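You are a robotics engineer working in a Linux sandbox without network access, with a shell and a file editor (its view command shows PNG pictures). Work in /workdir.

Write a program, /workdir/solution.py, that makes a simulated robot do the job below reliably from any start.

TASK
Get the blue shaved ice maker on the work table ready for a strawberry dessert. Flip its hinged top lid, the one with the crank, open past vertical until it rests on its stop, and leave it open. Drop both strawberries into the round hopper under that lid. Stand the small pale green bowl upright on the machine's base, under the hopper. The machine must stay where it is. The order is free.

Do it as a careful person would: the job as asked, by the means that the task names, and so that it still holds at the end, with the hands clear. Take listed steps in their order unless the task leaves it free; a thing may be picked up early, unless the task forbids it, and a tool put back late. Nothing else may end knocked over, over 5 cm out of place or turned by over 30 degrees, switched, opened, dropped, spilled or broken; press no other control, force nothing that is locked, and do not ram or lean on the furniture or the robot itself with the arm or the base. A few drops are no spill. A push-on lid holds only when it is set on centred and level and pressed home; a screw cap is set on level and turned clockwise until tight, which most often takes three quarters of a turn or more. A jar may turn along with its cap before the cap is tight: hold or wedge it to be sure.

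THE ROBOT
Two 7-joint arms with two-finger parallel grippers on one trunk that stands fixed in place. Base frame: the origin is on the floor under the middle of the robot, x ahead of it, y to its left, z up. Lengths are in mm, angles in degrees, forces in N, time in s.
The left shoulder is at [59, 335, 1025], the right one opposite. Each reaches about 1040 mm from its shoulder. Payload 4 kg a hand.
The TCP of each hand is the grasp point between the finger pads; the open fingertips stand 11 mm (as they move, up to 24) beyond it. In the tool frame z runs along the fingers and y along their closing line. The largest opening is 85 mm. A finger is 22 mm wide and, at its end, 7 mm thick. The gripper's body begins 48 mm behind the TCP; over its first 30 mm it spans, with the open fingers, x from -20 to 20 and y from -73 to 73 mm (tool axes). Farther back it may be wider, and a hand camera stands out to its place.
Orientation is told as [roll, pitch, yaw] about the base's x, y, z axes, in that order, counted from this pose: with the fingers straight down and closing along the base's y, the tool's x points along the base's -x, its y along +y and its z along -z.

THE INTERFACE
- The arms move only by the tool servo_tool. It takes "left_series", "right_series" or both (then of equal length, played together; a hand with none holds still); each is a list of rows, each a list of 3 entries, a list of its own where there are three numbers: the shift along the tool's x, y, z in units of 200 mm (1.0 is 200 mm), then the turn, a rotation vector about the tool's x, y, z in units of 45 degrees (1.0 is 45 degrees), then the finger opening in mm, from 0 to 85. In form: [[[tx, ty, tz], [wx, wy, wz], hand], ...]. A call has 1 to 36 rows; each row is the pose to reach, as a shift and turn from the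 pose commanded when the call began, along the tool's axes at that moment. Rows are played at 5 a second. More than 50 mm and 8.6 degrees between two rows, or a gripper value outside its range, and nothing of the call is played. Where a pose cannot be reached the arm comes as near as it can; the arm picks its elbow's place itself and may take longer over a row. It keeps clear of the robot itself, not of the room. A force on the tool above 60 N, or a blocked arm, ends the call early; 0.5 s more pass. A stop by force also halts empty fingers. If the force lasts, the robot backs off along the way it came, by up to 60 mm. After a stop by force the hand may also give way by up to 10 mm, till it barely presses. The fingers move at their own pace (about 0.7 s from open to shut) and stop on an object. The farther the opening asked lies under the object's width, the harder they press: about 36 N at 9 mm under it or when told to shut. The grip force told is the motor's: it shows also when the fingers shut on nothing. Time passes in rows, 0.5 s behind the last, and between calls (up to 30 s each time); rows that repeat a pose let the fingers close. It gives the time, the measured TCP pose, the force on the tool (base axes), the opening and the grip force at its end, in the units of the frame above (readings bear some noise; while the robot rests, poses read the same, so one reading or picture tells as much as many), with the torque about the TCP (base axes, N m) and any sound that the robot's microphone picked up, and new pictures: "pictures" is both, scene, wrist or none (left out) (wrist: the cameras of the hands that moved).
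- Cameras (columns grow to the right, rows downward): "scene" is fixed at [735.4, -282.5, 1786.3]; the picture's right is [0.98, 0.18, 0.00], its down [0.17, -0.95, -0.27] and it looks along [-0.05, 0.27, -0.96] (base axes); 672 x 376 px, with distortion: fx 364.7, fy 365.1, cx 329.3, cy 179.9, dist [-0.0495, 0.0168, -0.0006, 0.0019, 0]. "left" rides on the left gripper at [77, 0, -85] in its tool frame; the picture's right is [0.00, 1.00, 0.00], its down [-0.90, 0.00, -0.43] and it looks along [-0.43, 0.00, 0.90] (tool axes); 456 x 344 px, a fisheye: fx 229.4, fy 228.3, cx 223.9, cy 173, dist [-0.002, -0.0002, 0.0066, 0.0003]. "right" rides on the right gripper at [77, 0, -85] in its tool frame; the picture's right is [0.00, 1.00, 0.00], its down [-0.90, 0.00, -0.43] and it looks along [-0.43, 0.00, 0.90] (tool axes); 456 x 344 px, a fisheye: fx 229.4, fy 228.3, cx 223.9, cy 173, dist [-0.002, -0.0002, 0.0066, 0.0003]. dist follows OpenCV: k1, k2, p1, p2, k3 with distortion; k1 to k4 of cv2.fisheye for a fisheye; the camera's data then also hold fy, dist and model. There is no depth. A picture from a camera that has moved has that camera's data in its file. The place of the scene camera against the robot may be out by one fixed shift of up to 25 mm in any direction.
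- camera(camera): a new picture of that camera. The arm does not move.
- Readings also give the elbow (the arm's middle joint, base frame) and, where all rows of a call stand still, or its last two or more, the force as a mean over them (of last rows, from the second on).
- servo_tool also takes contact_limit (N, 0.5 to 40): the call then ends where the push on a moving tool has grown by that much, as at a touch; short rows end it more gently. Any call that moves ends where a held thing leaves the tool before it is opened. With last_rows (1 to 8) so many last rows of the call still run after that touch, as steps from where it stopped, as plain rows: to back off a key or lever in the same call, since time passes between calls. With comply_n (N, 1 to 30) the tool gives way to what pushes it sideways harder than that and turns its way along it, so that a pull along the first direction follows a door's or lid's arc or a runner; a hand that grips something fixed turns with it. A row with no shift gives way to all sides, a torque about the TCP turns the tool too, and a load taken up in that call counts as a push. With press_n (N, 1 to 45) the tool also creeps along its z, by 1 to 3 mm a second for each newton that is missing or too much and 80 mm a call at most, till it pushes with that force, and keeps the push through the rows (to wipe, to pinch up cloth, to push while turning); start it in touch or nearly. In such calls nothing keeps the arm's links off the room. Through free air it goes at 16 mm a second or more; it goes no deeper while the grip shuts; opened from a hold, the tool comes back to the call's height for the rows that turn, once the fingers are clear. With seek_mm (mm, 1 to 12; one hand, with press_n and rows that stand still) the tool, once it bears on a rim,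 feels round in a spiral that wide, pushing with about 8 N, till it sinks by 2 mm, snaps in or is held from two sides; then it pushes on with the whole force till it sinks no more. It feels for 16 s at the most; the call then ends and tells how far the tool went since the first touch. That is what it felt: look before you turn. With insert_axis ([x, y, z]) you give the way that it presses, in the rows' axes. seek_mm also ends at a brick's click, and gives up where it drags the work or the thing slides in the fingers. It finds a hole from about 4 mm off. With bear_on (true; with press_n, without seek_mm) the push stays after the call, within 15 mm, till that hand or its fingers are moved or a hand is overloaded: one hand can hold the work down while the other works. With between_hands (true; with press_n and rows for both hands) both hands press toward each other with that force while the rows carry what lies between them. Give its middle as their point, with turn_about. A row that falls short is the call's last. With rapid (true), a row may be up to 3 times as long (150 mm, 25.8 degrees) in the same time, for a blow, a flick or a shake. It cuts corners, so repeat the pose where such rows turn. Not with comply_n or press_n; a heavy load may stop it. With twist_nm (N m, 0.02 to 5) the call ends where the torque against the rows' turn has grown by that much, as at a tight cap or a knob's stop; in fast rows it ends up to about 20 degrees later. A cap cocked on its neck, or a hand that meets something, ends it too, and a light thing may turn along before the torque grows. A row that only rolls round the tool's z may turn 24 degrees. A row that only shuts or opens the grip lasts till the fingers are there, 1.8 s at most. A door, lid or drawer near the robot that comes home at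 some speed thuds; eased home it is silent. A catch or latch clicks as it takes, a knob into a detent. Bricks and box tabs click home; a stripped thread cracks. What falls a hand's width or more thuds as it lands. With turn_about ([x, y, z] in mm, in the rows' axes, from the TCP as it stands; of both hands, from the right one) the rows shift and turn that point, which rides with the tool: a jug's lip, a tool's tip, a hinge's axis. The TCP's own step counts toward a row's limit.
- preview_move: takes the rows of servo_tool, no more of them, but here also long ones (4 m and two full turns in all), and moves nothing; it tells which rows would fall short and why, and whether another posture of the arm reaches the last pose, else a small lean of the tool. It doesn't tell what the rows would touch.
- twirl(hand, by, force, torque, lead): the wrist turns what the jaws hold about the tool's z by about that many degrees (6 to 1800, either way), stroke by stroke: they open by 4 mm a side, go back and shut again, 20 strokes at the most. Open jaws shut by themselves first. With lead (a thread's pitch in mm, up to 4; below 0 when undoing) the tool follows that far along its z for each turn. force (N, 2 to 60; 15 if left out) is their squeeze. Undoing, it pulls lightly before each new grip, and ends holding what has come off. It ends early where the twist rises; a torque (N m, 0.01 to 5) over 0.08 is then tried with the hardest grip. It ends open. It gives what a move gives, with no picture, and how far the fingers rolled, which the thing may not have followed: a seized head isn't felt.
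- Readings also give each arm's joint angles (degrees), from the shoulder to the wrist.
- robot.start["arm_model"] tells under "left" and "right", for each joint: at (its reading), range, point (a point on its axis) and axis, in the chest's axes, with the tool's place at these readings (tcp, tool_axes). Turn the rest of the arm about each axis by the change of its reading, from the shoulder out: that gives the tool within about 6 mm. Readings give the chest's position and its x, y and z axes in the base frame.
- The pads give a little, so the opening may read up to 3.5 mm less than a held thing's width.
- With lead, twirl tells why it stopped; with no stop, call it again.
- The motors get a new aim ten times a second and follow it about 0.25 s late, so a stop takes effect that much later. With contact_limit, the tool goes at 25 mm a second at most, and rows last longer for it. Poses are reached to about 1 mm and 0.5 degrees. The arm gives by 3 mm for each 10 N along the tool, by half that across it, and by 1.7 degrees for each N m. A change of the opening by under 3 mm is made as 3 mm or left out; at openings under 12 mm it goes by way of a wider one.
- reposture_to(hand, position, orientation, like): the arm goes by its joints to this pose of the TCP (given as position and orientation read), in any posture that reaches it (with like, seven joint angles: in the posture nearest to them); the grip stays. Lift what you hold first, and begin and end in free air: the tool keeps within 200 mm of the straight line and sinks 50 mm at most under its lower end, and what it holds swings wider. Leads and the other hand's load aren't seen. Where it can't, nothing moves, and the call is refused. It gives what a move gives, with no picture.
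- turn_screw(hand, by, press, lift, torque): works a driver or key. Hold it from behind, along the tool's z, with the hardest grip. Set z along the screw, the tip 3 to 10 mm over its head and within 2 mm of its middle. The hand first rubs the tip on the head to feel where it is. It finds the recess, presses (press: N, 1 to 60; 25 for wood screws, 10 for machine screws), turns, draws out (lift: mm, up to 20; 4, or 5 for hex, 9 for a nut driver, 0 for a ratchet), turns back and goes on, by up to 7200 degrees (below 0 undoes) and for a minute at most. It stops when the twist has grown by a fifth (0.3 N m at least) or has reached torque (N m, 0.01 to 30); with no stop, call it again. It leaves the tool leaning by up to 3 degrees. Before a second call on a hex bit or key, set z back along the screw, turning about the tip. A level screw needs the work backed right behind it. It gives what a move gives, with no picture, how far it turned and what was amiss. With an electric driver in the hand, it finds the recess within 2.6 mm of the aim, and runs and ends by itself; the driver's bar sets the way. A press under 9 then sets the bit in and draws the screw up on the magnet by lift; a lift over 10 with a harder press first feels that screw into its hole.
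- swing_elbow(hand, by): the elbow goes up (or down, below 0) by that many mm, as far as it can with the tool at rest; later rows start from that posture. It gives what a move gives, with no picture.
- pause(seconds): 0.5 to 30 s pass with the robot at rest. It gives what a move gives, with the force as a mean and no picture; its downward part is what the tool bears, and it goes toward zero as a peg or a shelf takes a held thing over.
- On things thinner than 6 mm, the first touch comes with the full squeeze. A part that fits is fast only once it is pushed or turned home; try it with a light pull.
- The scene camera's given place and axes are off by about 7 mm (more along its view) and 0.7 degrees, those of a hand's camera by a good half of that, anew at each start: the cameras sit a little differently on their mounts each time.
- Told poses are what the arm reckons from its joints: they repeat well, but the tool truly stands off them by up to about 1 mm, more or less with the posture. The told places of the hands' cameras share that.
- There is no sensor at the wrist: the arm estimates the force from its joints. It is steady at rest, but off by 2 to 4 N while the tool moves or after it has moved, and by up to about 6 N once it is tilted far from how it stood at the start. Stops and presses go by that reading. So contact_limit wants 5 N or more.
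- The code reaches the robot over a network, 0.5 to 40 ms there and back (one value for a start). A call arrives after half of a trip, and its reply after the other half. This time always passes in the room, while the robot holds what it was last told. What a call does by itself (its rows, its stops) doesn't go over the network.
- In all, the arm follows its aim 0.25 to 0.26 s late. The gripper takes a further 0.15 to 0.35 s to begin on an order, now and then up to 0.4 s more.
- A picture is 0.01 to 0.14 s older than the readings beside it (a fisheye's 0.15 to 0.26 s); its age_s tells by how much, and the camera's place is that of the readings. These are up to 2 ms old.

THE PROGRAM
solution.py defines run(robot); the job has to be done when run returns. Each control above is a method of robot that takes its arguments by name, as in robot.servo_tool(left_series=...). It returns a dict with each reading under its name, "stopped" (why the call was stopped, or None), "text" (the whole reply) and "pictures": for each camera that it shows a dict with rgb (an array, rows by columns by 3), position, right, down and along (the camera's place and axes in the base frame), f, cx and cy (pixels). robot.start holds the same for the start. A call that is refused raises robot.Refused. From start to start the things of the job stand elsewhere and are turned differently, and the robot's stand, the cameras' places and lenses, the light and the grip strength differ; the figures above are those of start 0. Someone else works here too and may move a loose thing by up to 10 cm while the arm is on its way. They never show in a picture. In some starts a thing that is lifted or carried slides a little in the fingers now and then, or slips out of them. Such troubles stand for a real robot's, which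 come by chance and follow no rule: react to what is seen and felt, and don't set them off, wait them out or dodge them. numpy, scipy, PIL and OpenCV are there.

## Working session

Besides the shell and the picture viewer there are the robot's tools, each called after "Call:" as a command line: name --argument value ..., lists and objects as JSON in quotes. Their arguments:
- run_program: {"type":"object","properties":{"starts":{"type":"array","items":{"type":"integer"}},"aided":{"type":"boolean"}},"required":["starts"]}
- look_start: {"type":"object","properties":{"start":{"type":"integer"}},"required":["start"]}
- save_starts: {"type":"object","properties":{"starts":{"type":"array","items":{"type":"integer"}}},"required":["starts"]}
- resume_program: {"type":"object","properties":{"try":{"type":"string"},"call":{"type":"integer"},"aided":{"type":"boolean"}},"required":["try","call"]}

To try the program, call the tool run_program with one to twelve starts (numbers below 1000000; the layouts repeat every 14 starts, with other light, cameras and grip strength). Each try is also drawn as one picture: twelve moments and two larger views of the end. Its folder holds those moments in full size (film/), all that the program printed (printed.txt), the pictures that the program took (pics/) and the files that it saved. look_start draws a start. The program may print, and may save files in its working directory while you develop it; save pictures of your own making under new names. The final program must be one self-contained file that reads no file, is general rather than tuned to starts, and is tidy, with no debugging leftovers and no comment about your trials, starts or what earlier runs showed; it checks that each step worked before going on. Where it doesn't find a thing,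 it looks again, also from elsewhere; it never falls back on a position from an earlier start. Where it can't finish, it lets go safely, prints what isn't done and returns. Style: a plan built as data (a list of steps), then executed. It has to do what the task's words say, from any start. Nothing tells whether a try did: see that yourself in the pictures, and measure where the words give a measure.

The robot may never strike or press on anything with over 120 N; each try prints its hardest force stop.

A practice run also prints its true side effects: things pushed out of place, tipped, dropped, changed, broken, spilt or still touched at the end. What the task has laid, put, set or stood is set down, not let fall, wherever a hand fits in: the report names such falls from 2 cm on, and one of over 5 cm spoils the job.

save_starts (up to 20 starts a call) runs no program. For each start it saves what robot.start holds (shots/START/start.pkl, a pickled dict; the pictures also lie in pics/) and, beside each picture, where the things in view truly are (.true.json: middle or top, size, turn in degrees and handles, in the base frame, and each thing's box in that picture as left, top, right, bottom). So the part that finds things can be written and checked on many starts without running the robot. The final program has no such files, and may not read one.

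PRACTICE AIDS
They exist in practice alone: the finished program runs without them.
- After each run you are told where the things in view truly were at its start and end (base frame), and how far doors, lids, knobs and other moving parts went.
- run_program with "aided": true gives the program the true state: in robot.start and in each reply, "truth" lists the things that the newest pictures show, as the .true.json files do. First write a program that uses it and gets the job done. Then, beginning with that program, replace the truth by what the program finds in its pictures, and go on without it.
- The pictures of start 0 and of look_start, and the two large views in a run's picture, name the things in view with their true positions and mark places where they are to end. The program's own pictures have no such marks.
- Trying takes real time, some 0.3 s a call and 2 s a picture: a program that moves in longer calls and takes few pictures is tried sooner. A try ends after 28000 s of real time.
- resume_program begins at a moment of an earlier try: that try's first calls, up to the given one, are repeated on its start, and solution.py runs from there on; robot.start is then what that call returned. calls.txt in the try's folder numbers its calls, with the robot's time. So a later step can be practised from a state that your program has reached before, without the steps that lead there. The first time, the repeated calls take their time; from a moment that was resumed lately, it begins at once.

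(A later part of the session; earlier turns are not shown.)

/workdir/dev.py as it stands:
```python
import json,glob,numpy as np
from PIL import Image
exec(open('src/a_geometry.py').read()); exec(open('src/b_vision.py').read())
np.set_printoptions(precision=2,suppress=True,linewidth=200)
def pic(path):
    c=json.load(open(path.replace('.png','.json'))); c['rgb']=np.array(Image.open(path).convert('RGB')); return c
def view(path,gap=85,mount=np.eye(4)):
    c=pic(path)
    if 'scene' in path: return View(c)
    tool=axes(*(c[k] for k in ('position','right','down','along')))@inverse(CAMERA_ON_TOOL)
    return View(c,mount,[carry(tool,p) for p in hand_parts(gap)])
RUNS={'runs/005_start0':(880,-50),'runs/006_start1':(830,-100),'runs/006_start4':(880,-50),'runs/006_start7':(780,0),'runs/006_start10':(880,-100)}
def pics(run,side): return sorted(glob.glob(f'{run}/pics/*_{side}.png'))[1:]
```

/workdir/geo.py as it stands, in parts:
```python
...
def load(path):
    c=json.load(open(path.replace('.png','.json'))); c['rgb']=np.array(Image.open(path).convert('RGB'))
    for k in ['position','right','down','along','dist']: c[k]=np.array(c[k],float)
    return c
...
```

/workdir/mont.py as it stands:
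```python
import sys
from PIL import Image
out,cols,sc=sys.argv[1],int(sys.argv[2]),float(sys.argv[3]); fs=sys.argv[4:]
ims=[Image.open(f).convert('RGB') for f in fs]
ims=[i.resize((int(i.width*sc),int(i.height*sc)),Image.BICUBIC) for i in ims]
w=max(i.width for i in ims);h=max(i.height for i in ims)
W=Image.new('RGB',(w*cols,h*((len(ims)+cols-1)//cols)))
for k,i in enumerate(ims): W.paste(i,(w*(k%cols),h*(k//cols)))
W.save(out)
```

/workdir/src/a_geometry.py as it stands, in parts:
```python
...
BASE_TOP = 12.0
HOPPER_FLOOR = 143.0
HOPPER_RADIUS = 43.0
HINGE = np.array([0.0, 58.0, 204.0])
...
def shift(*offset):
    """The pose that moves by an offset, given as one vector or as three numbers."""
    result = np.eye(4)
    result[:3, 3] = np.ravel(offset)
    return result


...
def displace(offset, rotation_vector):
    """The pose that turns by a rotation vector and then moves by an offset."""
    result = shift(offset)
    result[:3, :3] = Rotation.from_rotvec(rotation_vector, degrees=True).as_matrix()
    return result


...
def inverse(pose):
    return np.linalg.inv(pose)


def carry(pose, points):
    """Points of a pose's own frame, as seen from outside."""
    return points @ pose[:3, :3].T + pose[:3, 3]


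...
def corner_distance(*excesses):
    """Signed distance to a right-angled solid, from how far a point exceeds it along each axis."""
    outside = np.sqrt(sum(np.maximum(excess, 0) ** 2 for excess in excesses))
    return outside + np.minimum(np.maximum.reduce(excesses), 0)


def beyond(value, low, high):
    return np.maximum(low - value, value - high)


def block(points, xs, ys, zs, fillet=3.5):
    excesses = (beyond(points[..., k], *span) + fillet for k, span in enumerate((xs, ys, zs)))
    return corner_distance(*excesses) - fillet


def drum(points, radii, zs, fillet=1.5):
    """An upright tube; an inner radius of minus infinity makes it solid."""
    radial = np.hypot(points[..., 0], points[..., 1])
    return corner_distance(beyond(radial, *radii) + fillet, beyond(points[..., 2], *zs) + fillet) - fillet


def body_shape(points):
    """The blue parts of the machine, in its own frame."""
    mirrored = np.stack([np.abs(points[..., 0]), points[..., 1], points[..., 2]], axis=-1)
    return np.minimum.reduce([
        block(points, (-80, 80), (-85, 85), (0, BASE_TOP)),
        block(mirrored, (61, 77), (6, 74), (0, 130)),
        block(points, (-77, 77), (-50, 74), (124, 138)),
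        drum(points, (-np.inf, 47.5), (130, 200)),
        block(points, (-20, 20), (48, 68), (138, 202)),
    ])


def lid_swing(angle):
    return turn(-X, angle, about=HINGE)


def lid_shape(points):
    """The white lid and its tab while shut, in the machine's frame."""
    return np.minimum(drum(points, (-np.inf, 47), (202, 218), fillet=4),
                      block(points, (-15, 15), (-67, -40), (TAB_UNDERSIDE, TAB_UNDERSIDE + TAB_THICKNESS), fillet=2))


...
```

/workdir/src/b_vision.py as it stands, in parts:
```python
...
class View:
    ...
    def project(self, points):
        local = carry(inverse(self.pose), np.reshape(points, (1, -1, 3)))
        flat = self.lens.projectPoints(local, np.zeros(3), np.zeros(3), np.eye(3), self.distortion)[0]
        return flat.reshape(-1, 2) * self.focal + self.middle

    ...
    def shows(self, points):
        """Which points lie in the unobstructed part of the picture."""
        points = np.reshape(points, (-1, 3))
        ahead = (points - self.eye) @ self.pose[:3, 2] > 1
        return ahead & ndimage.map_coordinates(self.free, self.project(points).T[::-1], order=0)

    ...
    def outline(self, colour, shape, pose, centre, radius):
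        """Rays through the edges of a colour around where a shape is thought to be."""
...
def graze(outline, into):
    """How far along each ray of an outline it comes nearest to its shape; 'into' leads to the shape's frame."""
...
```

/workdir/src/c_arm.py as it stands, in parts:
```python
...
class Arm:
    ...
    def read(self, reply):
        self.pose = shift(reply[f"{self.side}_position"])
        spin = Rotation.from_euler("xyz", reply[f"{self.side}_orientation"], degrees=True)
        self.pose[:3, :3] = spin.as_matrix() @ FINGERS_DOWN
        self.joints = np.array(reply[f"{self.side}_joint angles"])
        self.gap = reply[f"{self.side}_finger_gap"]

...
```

View /workdir/pics/m.png

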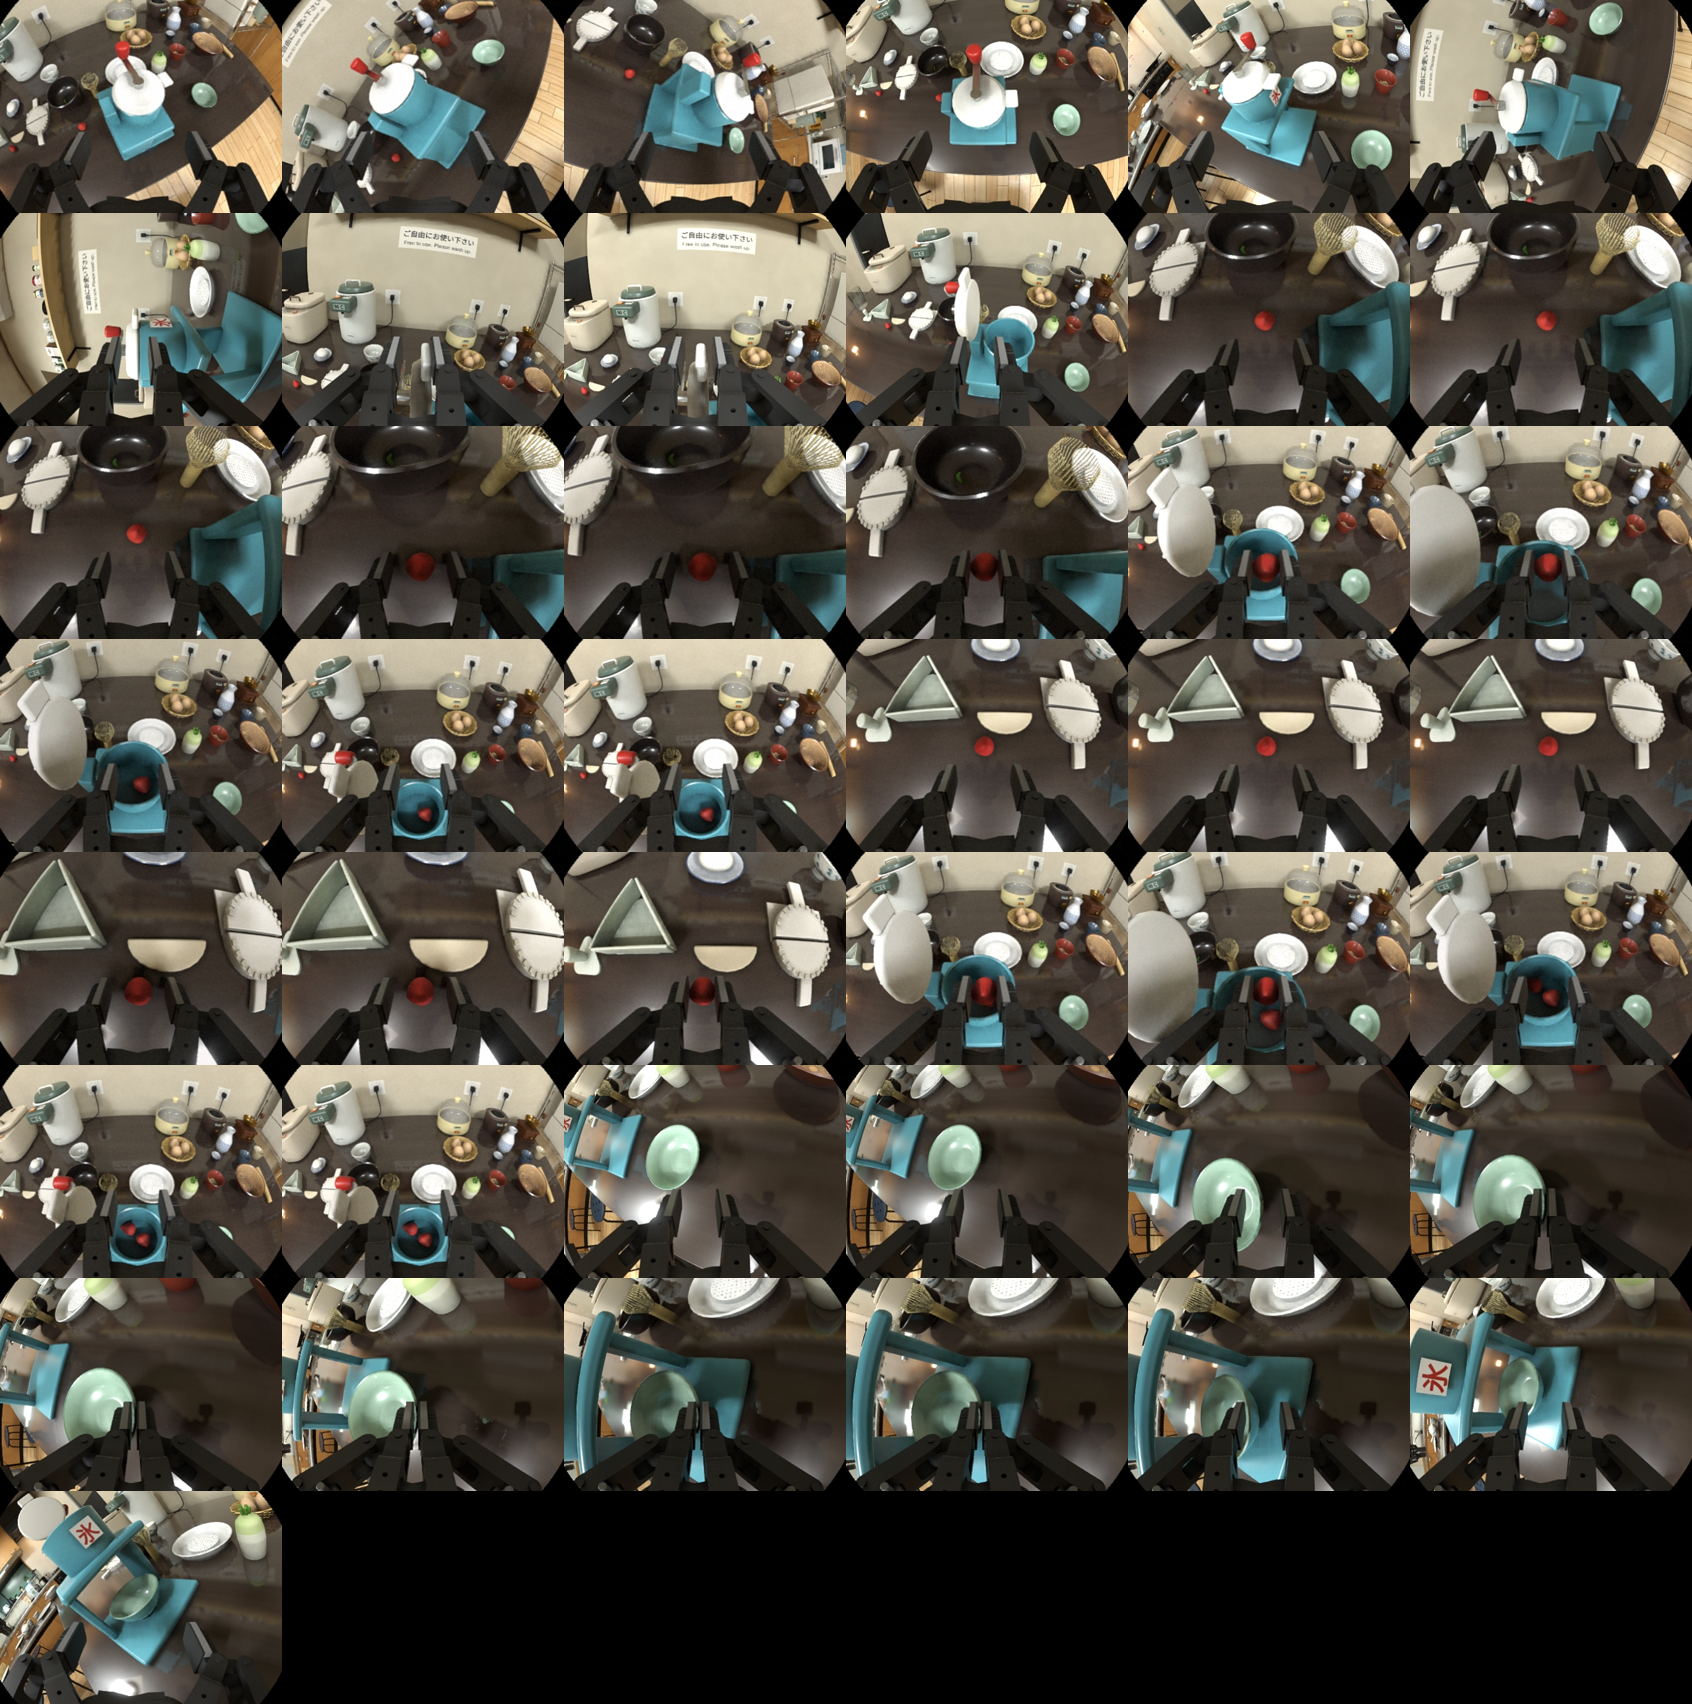

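```bash
cd /workdir; python mont.py pics/m.png 3 0.9 $(for i in 0 1 2 3 4 5 6 7 8 9 10 11 12 13 14; do echo shots/$i/pics/000_scene.png; done); cat tab.py; python tab.py
```

```text
import json,pickle,sys,glob
import numpy as np
for s in sorted(int(p.split('/')[1]) for p in glob.glob('shots/*')):
    d=pickle.load(open(f'shots/{s}/start.pkl','rb'))
    T={}
    for c in ['scene','left','right']:
        for t in json.load(open(f'shots/{s}/pics/000_{c}.true.json'))['things']:
            T[(t['name'],tuple(t.get('centre',t.get('top'))))]=t
    print('==',s,'cam',d['pictures']['scene']['position'],d['pictures']['scene']['along'],d['pictures']['scene']['f'],d['pictures']['left']['f'],'L',d['left_position'],'R',d['right_position'],'chest',d['chest position'])
    for k,t in sorted(T.items()):
        print('   ',k, t.get('yaw',''), t.get('axis',''),t.get('pivot',''),t.get('handles',''),t.get('size',''),t.get('tilt',''))
== 0 cam [ 735.4 -282.5 1786.3] [-0.0483  0.2699 -0.9617] 364.7 229.4 L [417.9, 191.3, 1132.7] R [418.2, -191.9, 1160.9] chest [0.1, -0.1, 1024.9]
    ('ice hopper', (880.0, -50.0, 853.0)) 0.0    [60.0, 60.0] 
    ('ice hopper lid', (880.0, -53.0, 920.0))  [-1.0, 0.0, 0.0] [880.0, 8.0, 914.0] [[880.0, -108.0, 917.0]]  
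    ('shaved ice stand', (880.0, -70.0, 722.0)) 0.0    [116.0, 116.0] 
    ('small side bowl', (920.0, -320.0, 731.0)) 108.0    [97.0, 97.0, 42.0] 0
    ('strawberry', (739.0, 207.0, 725.0)) 144.0    [28.0, 28.0, 30.0] 0
    ('strawberry', (825.0, 81.0, 725.0)) -178.0    [28.0, 28.0, 30.0] 0
== 1 cam [ 866.2   66.2 1930. ] [-0.2575 -0.0459 -0.9652] 354.5 229.4 L [435.7, 146.5, 1132.3] R [318.7, -199.7, 1195.2] chest [-0.0, 0.0, 1024.7]
    ('ice hopper lid', (830.0, -103.0, 920.0))  [-1.0, 0.0, 0.0] [830.0, -42.0, 914.0] [[830.0, -158.0, 917.0]]  
    ('shaved ice stand', (830.0, -120.0, 722.0)) 0.0    [116.0, 116.0] 
    ('small side bowl', (812.0, -340.0, 731.0)) -32.0    [97.0, 97.0, 42.0] 0
    ('strawberry', (902.0, 63.0, 725.0)) 172.0    [28.0, 28.0, 30.0] 0
    ('strawberry', (941.0, 381.0, 725.0)) -72.0    [28.0, 28.0, 30.0] 0
== 2 cam [ 448.5   36.7 1917.6] [ 0.3099  0.0518 -0.9494] 497.3 229.4 L [431.3, 160.2, 1133.0] R [328.8, -182.5, 1186.1] chest [0.0, -0.0, 1024.7]
    ('ice hopper', (830.0, -100.0, 853.0)) 0.0    [60.0, 60.0] 
    ('ice hopper lid', (830.0, -103.0, 920.0))  [-1.0, 0.0, 0.0] [830.0, -42.0, 914.0] [[830.0, -158.0, 917.0]]  
    ('shaved ice stand', (830.0, -120.0, 722.0)) 0.0    [116.0, 116.0] 
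    ('small side bowl', (844.0, -285.0, 731.0)) 2.0    [97.0, 97.0, 42.0] 0
    ('strawberry', (806.0, 104.0, 725.0)) 139.0    [28.0, 28.0, 30.0] 0
    ('strawberry', (908.0, 413.0, 725.0)) 147.0    [28.0, 28.0, 30.0] 0
== 3 cam [ 409.  -127.6 1744.7] [ 0.3155  0.2092 -0.9256] 497.3 229.4 L [421.7, 183.2, 1153.9] R [342.5, -155.3, 1190.3] chest [0.1, -0.1, 1024.9]
    ('ice hopper lid', (780.0, -3.0, 920.0))  [-1.0, 0.0, 0.0] [780.0, 58.0, 914.0] [[780.0, -58.0, 917.0]]  
    ('shaved ice stand', (780.0, -20.0, 722.0)) 0.0    [116.0, 116.0] 
    ('small side bowl', (757.0, -188.0, 731.0)) 117.0    [97.0, 97.0, 42.0] 0
    ('strawberry', (683.0, 141.0, 725.0)) 91.0    [28.0, 28.0, 30.0] 0
    ('strawberry', (766.0, 169.0, 725.0)) 142.0    [28.0, 28.0, 30.0] 0
== 4 cam [ 529.2  203.1 1772.3] [ 0.303  -0.2626 -0.9161] 497.3 229.4 L [362.8, 99.0, 1201.8] R [394.9, -236.4, 1171.9] chest [0.1, 0.1, 1024.7]
    ('ice hopper', (880.0, -50.0, 853.0)) 0.0    [60.0, 60.0] 
    ('ice hopper lid', (880.0, -53.0, 920.0))  [-1.0, 0.0, 0.0] [880.0, 8.0, 914.0] [[880.0, -108.0, 917.0]]  
    ('shaved ice stand', (880.0, -70.0, 722.0)) 0.0    [116.0, 116.0] 
    ('small side bowl', (844.0, -310.0, 731.0)) 72.0    [97.0, 97.0, 42.0] 0
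    ('strawberry', (811.0, 72.0, 725.0)) -162.0    [28.0, 28.0, 30.0] 0
    ('strawberry', (931.0, 107.0, 725.0)) 125.0    [28.0, 28.0, 30.0] 0
== 5 cam [ 407.5 -182.3 1884.2] [ 0.3371  0.0902 -0.9371] 497.3 229.4 L [350.4, 137.3, 1154.3] R [326.4, -186.2, 1216.8] chest [0.2, -0.1, 1024.9]
    ('ice hopper', (830.0, -50.0, 853.0)) 0.0    [60.0, 60.0] 
    ('ice hopper lid', (830.0, -53.0, 920.0))  [-1.0, 0.0, 0.0] [830.0, 8.0, 914.0] [[830.0, -108.0, 917.0]]  
    ('shaved ice stand', (830.0, -70.0, 722.0)) 0.0    [116.0, 116.0] 
    ('small side bowl', (744.0, -435.0, 731.0)) 53.0    [97.0, 97.0, 42.0] 0
    ('strawberry', (692.0, 121.0, 725.0)) -21.0    [28.0, 28.0, 30.0] 0
    ('strawberry', (879.0, 195.0, 725.0)) -10.0    [28.0, 28.0, 30.0] 0
== 6 cam [ 660.7 -280.6 1839.5] [-0.0408  0.2087 -0.9771] 408.6 229.4 L [364.3, 94.4, 1180.1] R [419.3, -190.3, 1162.0] chest [-0.1, 0.1, 1024.9]
    ('ice hopper', (830.0, -50.0, 853.0)) 0.0    [60.0, 60.0] 
    ('ice hopper lid', (830.0, -53.0, 920.0))  [-1.0, 0.0, 0.0] [830.0, 8.0, 914.0] [[830.0, -108.0, 917.0]]  
    ('shaved ice stand', (830.0, -70.0, 722.0)) 0.0    [116.0, 116.0] 
    ('small side bowl', (840.0, -333.0, 731.0)) 31.0    [97.0, 97.0, 42.0] 0
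    ('strawberry', (664.0, 168.0, 725.0)) -126.0    [28.0, 28.0, 30.0] 0
    ('strawberry', (878.0, 209.0, 725.0)) -1.0    [28.0, 28.0, 30.0] 0
== 7 cam [ 652.4 -398.6 1735.2] [-0.0629  0.4199 -0.9054] 385.9 229.4 L [355.3, 123.4, 1205.1] R [428.4, -168.5, 1133.5] chest [0.0, 0.1, 1024.8]
    ('ice hopper lid', (780.0, -3.0, 920.0))  [-1.0, 0.0, 0.0] [780.0, 58.0, 914.0] [[780.0, -58.0, 917.0]]  
    ('shaved ice stand', (780.0, -20.0, 722.0)) 0.0    [116.0, 116.0] 
    ('small side bowl', (671.0, -275.0, 731.0)) -32.0    [97.0, 97.0, 42.0] 0
    ('strawberry', (658.0, 20.0, 725.0)) -49.0    [28.0, 28.0, 30.0] 0
    ('strawberry', (786.0, 174.0, 725.0)) -90.0    [28.0, 28.0, 30.0] 0
== 8 cam [ 634.9 -135.5 1813. ] [-0.0386  0.1567 -0.9869] 383.6 229.4 L [359.2, 112.7, 1214.0] R [415.1, -199.0, 1133.1] chest [0.0, 0.1, 1024.8]
    ('ice hopper lid', (830.0, -103.0, 920.0))  [-1.0, 0.0, 0.0] [830.0, -42.0, 914.0] [[830.0, -158.0, 917.0]]  
    ('shaved ice stand', (830.0, -120.0, 722.0)) 0.0    [116.0, 116.0] 
    ('small side bowl', (873.0, -271.0, 731.0)) 170.0    [97.0, 97.0, 42.0] 0
    ('strawberry', (680.0, 301.0, 725.0)) -83.0    [28.0, 28.0, 30.0] 0
    ('strawberry', (693.0, 19.0, 725.0)) 26.0    [28.0, 28.0, 30.0] 0
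== 9 cam [ 656.2  -47.3 1883.6] [-0.0165  0.085  -0.9962] 390.1 229.4 L [414.9, 198.7, 1133.0] R [355.0, -123.6, 1202.9] chest [0.0, 0.1, 1024.8]
    ('ice hopper lid', (830.0, -53.0, 920.0))  [-1.0, 0.0, 0.0] [830.0, 8.0, 914.0] [[830.0, -108.0, 917.0]]  
    ('shaved ice stand', (830.0, -70.0, 722.0)) 0.0    [116.0, 116.0] 
    ('small side bowl', (843.0, -286.0, 731.0)) -119.0    [97.0, 97.0, 42.0] 0
    ('strawberry', (764.0, 71.0, 725.0)) 31.0    [28.0, 28.0, 30.0] 0
    ('strawberry', (832.0, 384.0, 725.0)) 173.0    [28.0, 28.0, 30.0] 0
== 10 cam [ 502.5 -311.2 1906.4] [ 0.2255  0.2177 -0.9496] 440.6 229.4 L [425.0, 175.9, 1132.9] R [391.3, -240.3, 1132.4] chest [0.1, 0.0, 1024.8]
    ('ice hopper', (880.0, -100.0, 853.0)) 0.0    [60.0, 60.0] 
    ('ice hopper lid', (880.0, -103.0, 920.0))  [-1.0, 0.0, 0.0] [880.0, -42.0, 914.0] [[880.0, -158.0, 917.0]]  
    ('shaved ice stand', (880.0, -120.0, 722.0)) 0.0    [116.0, 116.0] 
    ('small side bowl', (837.0, -536.0, 731.0)) 138.0    [97.0, 97.0, 42.0] 0
    ('strawberry', (845.0, 282.0, 725.0)) -29.0    [28.0, 28.0, 30.0] 0
    ('strawberry', (941.0, 114.0, 725.0)) 84.0    [28.0, 28.0, 30.0] 0
== 11 cam [ 389.7 -226.9 1820.9] [ 0.3668  0.1957 -0.9095] 497.3 229.4 L [358.7, 113.7, 1192.7] R [350.2, -137.0, 1207.7] chest [-0.0, 0.1, 1024.9]
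    ('ice hopper', (830.0, -50.0, 853.0)) 0.0    [60.0, 60.0] 
    ('ice hopper lid', (830.0, -53.0, 920.0))  [-1.0, 0.0, 0.0] [830.0, 8.0, 914.0] [[830.0, -108.0, 917.0]]  
    ('shaved ice stand', (830.0, -70.0, 722.0)) 0.0    [116.0, 116.0] 
    ('small side bowl', (829.0, -392.0, 731.0)) -117.0    [97.0, 97.0, 42.0] 0
    ('strawberry', (734.0, 152.0, 725.0)) -78.0    [28.0, 28.0, 30.0] 0
    ('strawberry', (807.0, 220.0, 725.0)) -110.0    [28.0, 28.0, 30.0] 0
== 12 cam [ 528.9 -129.7 1924.4] [ 0.1604  0.1721 -0.9719] 421.8 229.4 L [349.1, 140.6, 1157.6] R [326.7, -187.0, 1217.7] chest [-0.2, 0.1, 1024.7]
    ('ice hopper', (830.0, -50.0, 853.0)) 0.0    [60.0, 60.0] 
    ('ice hopper lid', (830.0, -53.0, 920.0))  [-1.0, 0.0, 0.0] [830.0, 8.0, 914.0] [[830.0, -108.0, 917.0]]  
    ('shaved ice stand', (830.0, -70.0, 722.0)) 0.0    [116.0, 116.0] 
    ('small side bowl', (743.0, -372.0, 731.0)) -28.0    [97.0, 97.0, 42.0] 0
    ('strawberry', (830.0, 198.0, 725.0)) 34.0    [28.0, 28.0, 30.0] 0
    ('strawberry', (841.0, 377.0, 725.0)) -16.0    [28.0, 28.0, 30.0] 0
== 13 cam [ 352.2 -237.3 1860.6] [ 0.3456  0.2317 -0.9093] 497.3 229.4 L [335.4, 170.9, 1220.7] R [409.5, -208.8, 1132.8] chest [0.1, 0.0, 1024.9]
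    ('ice hopper', (830.0, -50.0, 853.0)) 0.0    [60.0, 60.0] 
    ('ice hopper lid', (830.0, -53.0, 920.0))  [-1.0, 0.0, 0.0] [830.0, 8.0, 914.0] [[830.0, -108.0, 917.0]]  
    ('shaved ice stand', (830.0, -70.0, 722.0)) 0.0    [116.0, 116.0] 
    ('small side bowl', (828.0, -428.0, 731.0)) 52.0    [97.0, 97.0, 42.0] 0
    ('strawberry', (766.0, 355.0, 725.0)) -106.0    [28.0, 28.0, 30.0] 0
    ('strawberry', (796.0, 280.0, 725.0)) -158.0    [28.0, 28.0, 30.0] 0
== 14 cam [ 430.6 -132.5 1801.1] [ 0.3911  0.161  -0.9062] 497.3 229.4 L [421.2, 184.3, 1132.8] R [322.1, -194.6, 1190.8] chest [0.0, -0.0, 1024.9]
    ('ice hopper', (880.0, -50.0, 853.0)) 0.0    [60.0, 60.0] 
    ('ice hopper lid', (880.0, -53.0, 920.0))  [-1.0, 0.0, 0.0] [880.0, 8.0, 914.0] [[880.0, -108.0, 917.0]]  
    ('shaved ice stand', (880.0, -70.0, 722.0)) 0.0    [116.0, 116.0] 
    ('small side bowl', (920.0, -320.0, 731.0)) 108.0    [97.0, 97.0, 42.0] 0
    ('strawberry', (739.0, 207.0, 725.0)) 144.0    [28.0, 28.0, 30.0] 0
    ('strawberry', (825.0, 81.0, 725.0)) -178.0    [28.0, 28.0, 30.0] 0
== 15 cam [ 370.1  104.5 1902.6] [ 0.422  -0.0684 -0.904 ] 497.3 229.4 L [445.5, 111.6, 1132.4] R [349.3, -139.2, 1164.5] chest [0.2, 0.1, 1024.7]
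    ('ice hopper', (830.0, -100.0, 853.0)) 0.0    [60.0, 60.0] 
    ('ice hopper lid', (830.0, -103.0, 920.0))  [-1.0, 0.0, 0.0] [830.0, -42.0, 914.0] [[830.0, -158.0, 917.0]]  
    ('shaved ice stand', (830.0, -120.0, 722.0)) 0.0    [116.0, 116.0] 
    ('small side bowl', (812.0, -340.0, 731.0)) -32.0    [97.0, 97.0, 42.0] 0
    ('strawberry', (902.0, 63.0, 725.0)) 172.0    [28.0, 28.0, 30.0] 0
    ('strawberry', (941.0, 381.0, 725.0)) -72.0    [28.0, 28.0, 30.0] 0
== 16 cam [ 523.9  -98.7 1885.4] [ 0.2492  0.2002 -0.9475] 474.8 229.4 L [434.7, 150.7, 1132.5] R [424.7, -176.1, 1132.8] chest [-0.0, -0.0, 1024.7]
    ('ice hopper lid', (830.0, -103.0, 920.0))  [-1.0, 0.0, 0.0] [830.0, -42.0, 914.0] [[830.0, -158.0, 917.0]]  
    ('shaved ice stand', (830.0, -120.0, 722.0)) 0.0    [116.0, 116.0] 
    ('small side bowl', (844.0, -285.0, 731.0)) 2.0    [97.0, 97.0, 42.0] 0
    ('strawberry', (806.0, 104.0, 725.0)) 139.0    [28.0, 28.0, 30.0] 0
    ('strawberry', (908.0, 413.0, 725.0)) 147.0    [28.0, 28.0, 30.0] 0
== 17 cam [ 529.3  -65.7 1778.9] [ 0.0388  0.1018 -0.9941] 497.3 229.4 L [337.7, 165.3, 1198.2] R [357.5, -116.0, 1194.8] chest [0.1, -0.1, 1024.7]
    ('ice hopper lid', (780.0, -3.0, 920.0))  [-1.0, 0.0, 0.0] [780.0, 58.0, 914.0] [[780.0, -58.0, 917.0]]  
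    ('shaved ice stand', (780.0, -20.0, 722.0)) 0.0    [116.0, 116.0] 
    ('small side bowl', (757.0, -188.0, 731.0)) 117.0    [97.0, 97.0, 42.0] 0
    ('strawberry', (683.0, 141.0, 725.0)) 91.0    [28.0, 28.0, 30.0] 0
    ('strawberry', (766.0, 169.0, 725.0)) 142.0    [28.0, 28.0, 30.0] 0
== 18 cam [ 860.3 -226.6 1786.2] [-0.2428  0.2325 -0.9418] 369.2 229.4 L [426.9, 172.3, 1132.3] R [419.6, -187.6, 1132.3] chest [-0.0, 0.2, 1024.8]
    ('ice hopper', (880.0, -50.0, 853.0)) 0.0    [60.0, 60.0] 
    ('ice hopper lid', (880.0, -53.0, 920.0))  [-1.0, 0.0, 0.0] [880.0, 8.0, 914.0] [[880.0, -108.0, 917.0]]  
    ('shaved ice stand', (880.0, -70.0, 722.0)) 0.0    [116.0, 116.0] 
    ('small side bowl', (844.0, -310.0, 731.0)) 72.0    [97.0, 97.0, 42.0] 0
    ('strawberry', (811.0, 72.0, 725.0)) -162.0    [28.0, 28.0, 30.0] 0
    ('strawberry', (931.0, 107.0, 725.0)) 125.0    [28.0, 28.0, 30.0] 0
== 19 cam [ 817.3 -383.5 1847.2] [-0.1707  0.3262 -0.9298] 347.4 229.4 L [356.0, 122.5, 1170.6] R [407.0, -214.2, 1132.8] chest [0.0, -0.1, 1024.9]
    ('ice hopper', (830.0, -50.0, 853.0)) 0.0    [60.0, 60.0] 
    ('ice hopper lid', (830.0, -53.0, 920.0))  [-1.0, 0.0, 0.0] [830.0, 8.0, 914.0] [[830.0, -108.0, 917.0]]  
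    ('shaved ice stand', (830.0, -70.0, 722.0)) 0.0    [116.0, 116.0] 
    ('small side bowl', (744.0, -435.0, 731.0)) 53.0    [97.0, 97.0, 42.0] 0
    ('strawberry', (692.0, 121.0, 725.0)) -21.0    [28.0, 28.0, 30.0] 0
    ('strawberry', (879.0, 195.0, 725.0)) -10.0    [28.0, 28.0, 30.0] 0
```

View /workdir/pics/m.png

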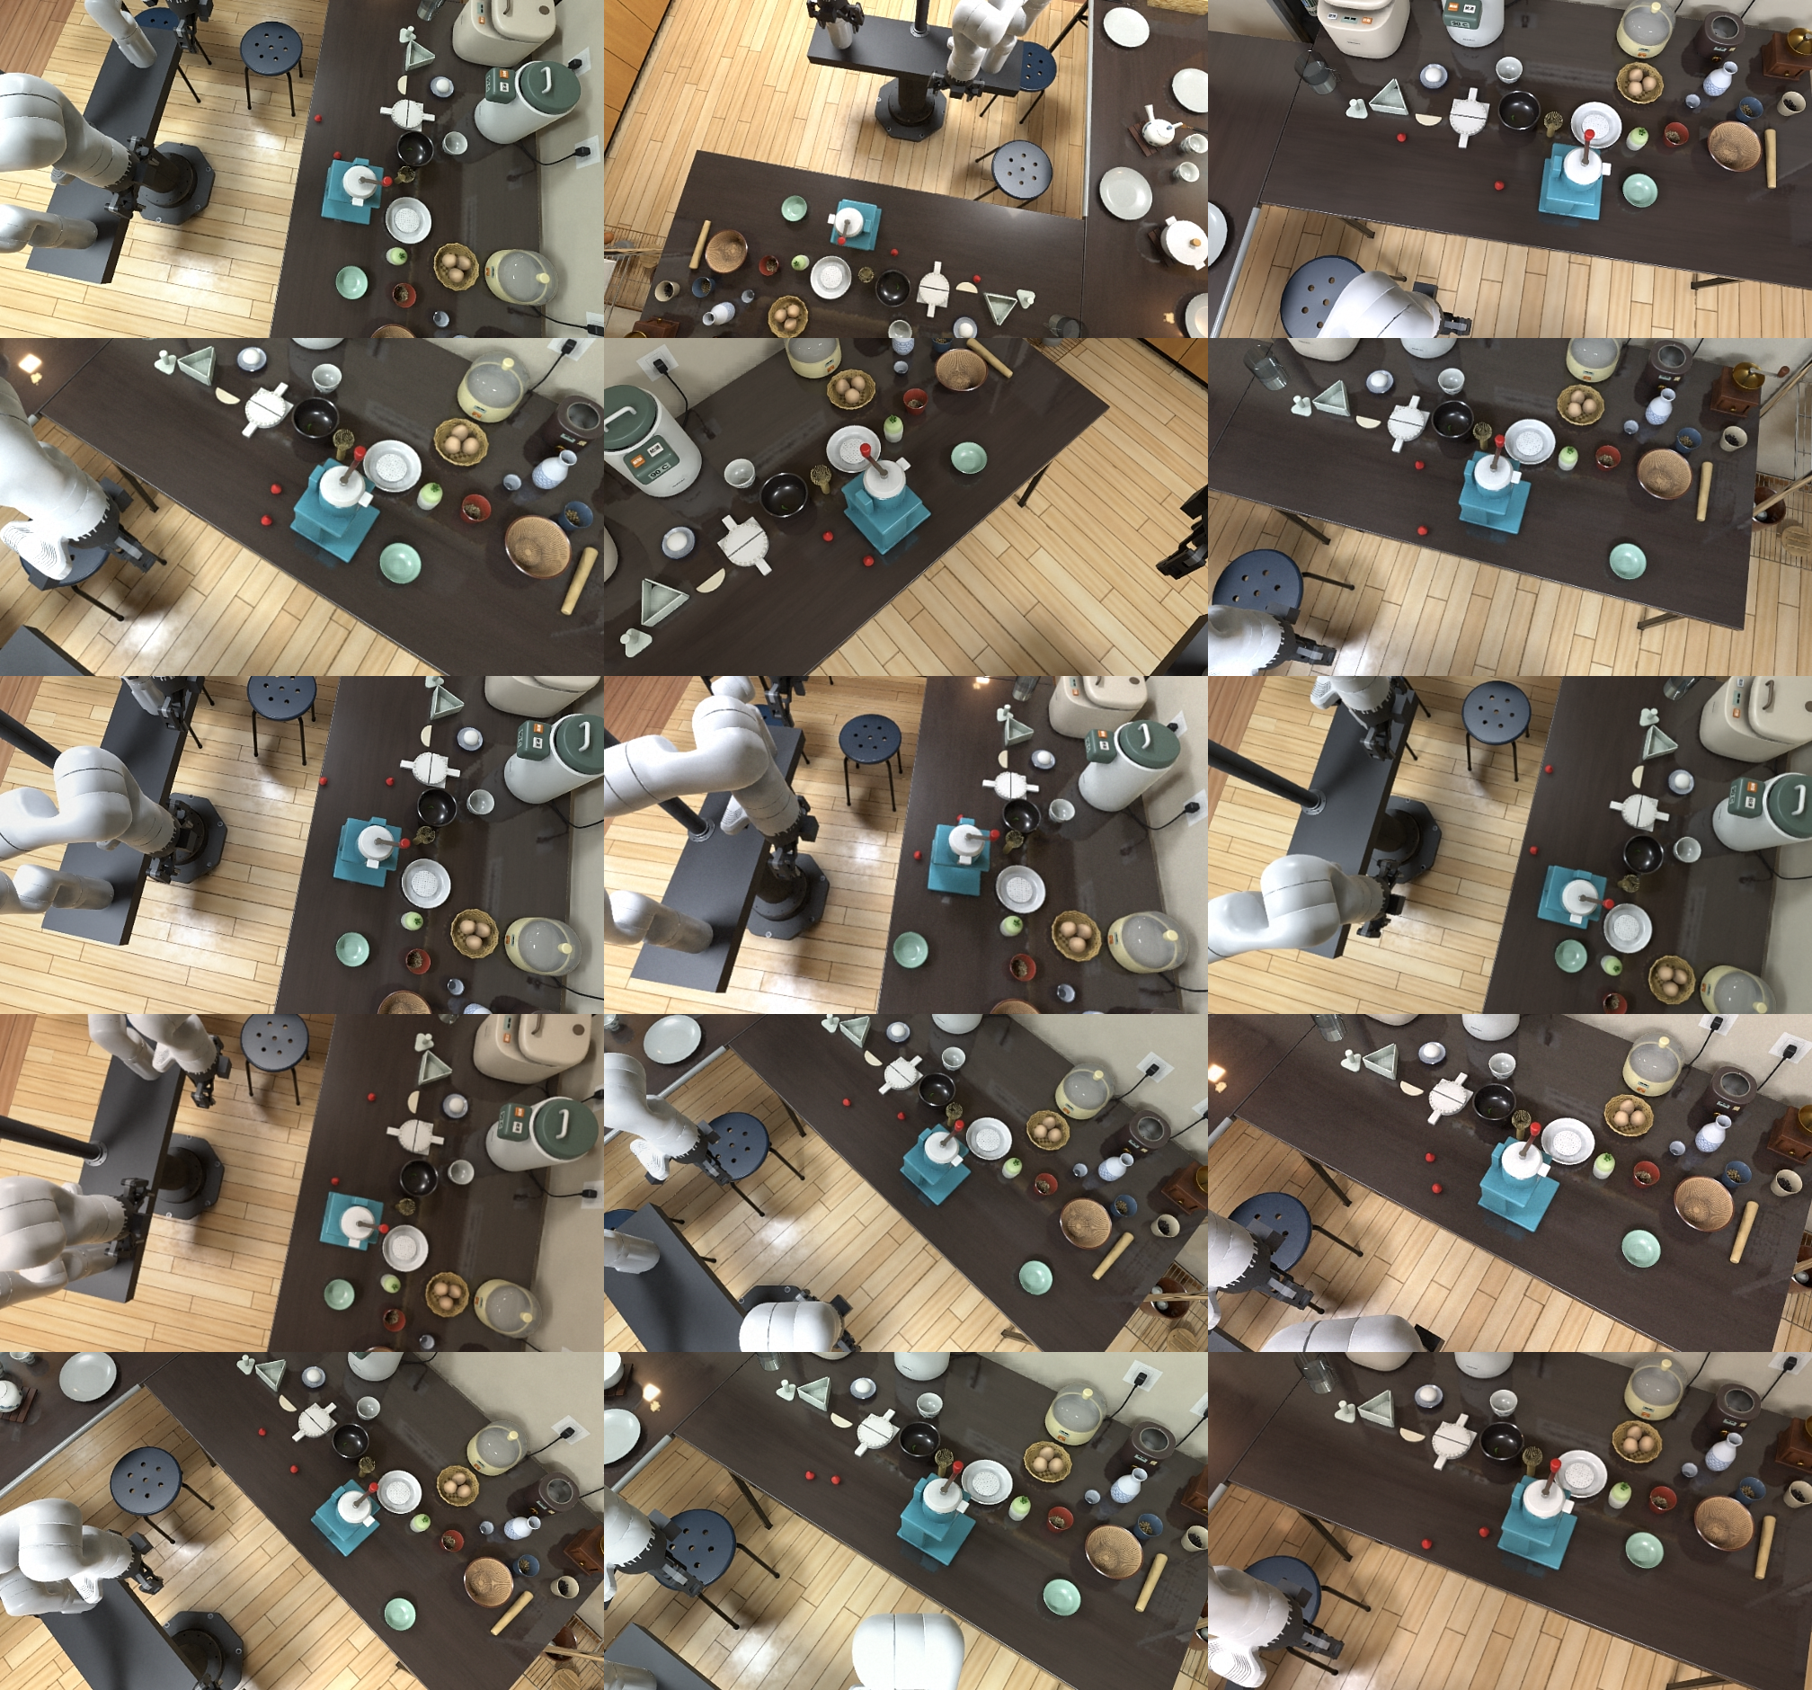

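```bash
cd /workdir; python - <<'E'
s=open('src/a_geometry.py').read()
a=s.index('        block(points, (-80, 80)'); b=s.index('    ])\n\n\ndef lid_swing')
s=s[:a]+'''        block(points, (-80, 80), (-85, 85), (0, BASE_TOP), fillet=5.5),
        block(mirrored, (62.4, 78.4), (0, 70), (0, 130), fillet=4.5),
        block(points, (-78.3, 78.3), (-50, 75.5), (125, DECK_TOP), fillet=6),
        drum(points, (-np.inf, 47), (130, HOPPER_TOP)),
        block(points, (-20, 20), (48, 72.3), (130, HOPPER_TOP)),
'''+s[b:]
s=s.replace("drum(points, (-np.inf, 47), (202, 218), fillet=4)","drum(points, (-np.inf, 47.4), (201, 218), fillet=7)").replace("(-15, 15), (-67, -40)","(-14.7, 14.7), (-66, -40)")
s=s.replace("HOPPER_FLOOR = 143.0\n","DECK_TOP = 140.0\nHOPPER_FLOOR = 143.0\nHOPPER_TOP = 200.0\n")
# solid drums only
s=s.replace('''def drum(points, radii, zs, fillet=1.5):
    """An upright tube; an inner radius of minus infinity makes it solid."""
    radial = np.hypot(points[..., 0], points[..., 1])
    return corner_distance(beyond(radial, *radii) + fillet, beyond(points[..., 2], *zs) + fillet) - fillet
''','''def drum(points, radius, zs, fillet=1.5):
    radial = np.hypot(points[..., 0], points[..., 1])
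    return corner_distance(radial - radius + fillet, beyond(points[..., 2], *zs) + fillet) - fillet
''')
import re
s=re.sub(r"\(-np\.inf, ([\w.]+)\)",r"\1",s)
open('src/a_geometry.py','w').write(s)
E
grep -n "drum" src/a_geometry.py
cat > fitbowl.py <<'E'
from dev import *
import pickle
mounts=pickle.load(open('mounts.pkl','rb'))
BOWL={'runs/005_start0':(920,-320),'runs/006_start1':(812,-340),'runs/006_start4':(844,-310),'runs/006_start7':(671,-275),'runs/006_start10':(837,-536)}
O=[]
for run,xy in BOWL.items():
    for side in ('left','right'):
        m=mounts[(run,side)]; mt=displace(m[:3],m[3:])
        for f in pics(run,side):
            n=int(f.split('/')[-1][:3])
            if n>135: continue
            v=view(f,85 if n<40 else 30,mt); B=shift(*xy,710)
            if not v.shows(B[:3,3])[0]: continue
            o=v.outline('green',None,B,(0,0,25),65)
            if len(o.rays)>30: O.append((B,o,f))
print(len(O))
# support function of the profile: for every ray, the direction of its tangent plane
def shape(v):
    R,H,r0,zc,rho,F,FH,fil=v
    def s(p):
        radial,height=np.hypot(p[...,0],p[...,1]),p[...,2]
        belly=np.hypot(radial-r0,height-zc)-(np.hypot(R-r0,H-zc))
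        return np.minimum(corner_distance(belly+fil,height-H+fil)-fil,drum(p,F,(0,FH)))
    return s
x0=np.array([48.5,42,-2,52,0,20,8,1.]); sig=np.array([2,2,30,30,1,3,3,.5]); x=x0.copy()
for w in (4,3,2,2,2,1.5,1.5,1.5):
    D=[graze(o._replace(shape=shape(x)),inverse(B)) for B,o,f in O]
    def miss(x): return np.concatenate([shape(x)(carry(inverse(B),o.eye+d[:,None]*o.rays))/(d*o.pixel) for (B,o,f),d in zip(O,D)])
    m=miss(x); J=np.transpose([(miss(x+.02*e)-m)/.02 for e in np.eye(len(x))]); Wt=J.T*np.maximum(1-(m/w)**2,0)**2/3
    H=Wt@J+np.diag(sig**-2.); x=x-np.linalg.solve(H,Wt@m+(x-x0)*sig**-2.); print(w,(abs(m)<1.2).mean().round(2),np.std(m[abs(m)<1.2]).round(2),x)
print(np.sqrt(np.diag(np.linalg.inv(H))))
E
python fitbowl.py
```

```text
129:def drum(points, radius, zs, fillet=1.5):
141:        drum(points, 47, (130, HOPPER_TOP)),
152:    return np.minimum(drum(points, 47.4, (201, 218), fillet=7),
158:                      drum(points - (60, 0, 0), 12, (232, 264)))
165:    return np.minimum(np.maximum(belly, height - BOWL_HEIGHT), drum(points, BOWL_FOOT, (0, 8)))
41
4 0.59 0.51 [ 48.85  41.29 -31.09  74.68   0.    21.64   6.17  -0.14]
3 0.65 0.45 [ 48.78  41.19 -78.56 113.48   0.    22.05   3.78  -0.65]
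2 0.71 0.43 [ 48.68  41.22 -71.75 121.19   0.    22.31   2.51   0.19]
2 0.76 0.42 [ 48.51  41.18 -51.4  120.44   0.    22.59   1.6   -0.91]
2 0.8 0.37 [ 48.61  41.27 -32.53 123.35   0.    23.14   0.99   0.66]
1.5 0.83 0.37 [ 48.48  41.17 -23.68 133.73   0.    23.66   0.68  -0.31]
1.5 0.84 0.29 [ 48.75  41.25   3.81 125.56   0.    24.22   0.53  -0.02]
1.5 0.85 0.22 [49.15 41.24 49.91 85.74  0.   24.71  0.44  0.19]
[ 0.26  0.1  14.07 26.66  1.    0.85  0.25  0.37]
```

```bash
cd /workdir; cat > t.py <<'E'
from dev import *
import pickle
mounts=pickle.load(open('mounts.pkl','rb'))
ims=[]
for run,f,p in [('runs/006_start1','173_right',(829,-118,743)),('runs/006_start4',None,(880,-70,743)),('runs/006_start7',None,(780,-20,743)),('runs/005_start0',None,(880,-70,743)),('runs/006_start1','016_left',(812,-340,731)),('runs/006_start1','140_right',(812,-340,731))]:
    f=pics(run,'right')[-1] if f is None else f'{run}/pics/{f}.png'
    v=view(f); u=v.project(np.array(p,float))[0].astype(int); h=int(75*229/np.linalg.norm(v.eye-p))
    im=pic(f)['rgb']; mk=im.copy(); mk[v.colours['green']]=(0,255,0); mk[v.colours['blue']]=(0,0,255)
    ims.append(np.concatenate([cv2.resize(cv2.getRectSubPix(i,(2*h,2*h),tuple(u.astype(float))),(300,300),interpolation=cv2.INTER_CUBIC) for i in (im,mk)]))
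Image.fromarray(np.concatenate(ims,1)).save('pics/m.png')
E
python t.py
```

```text
(no output)
```

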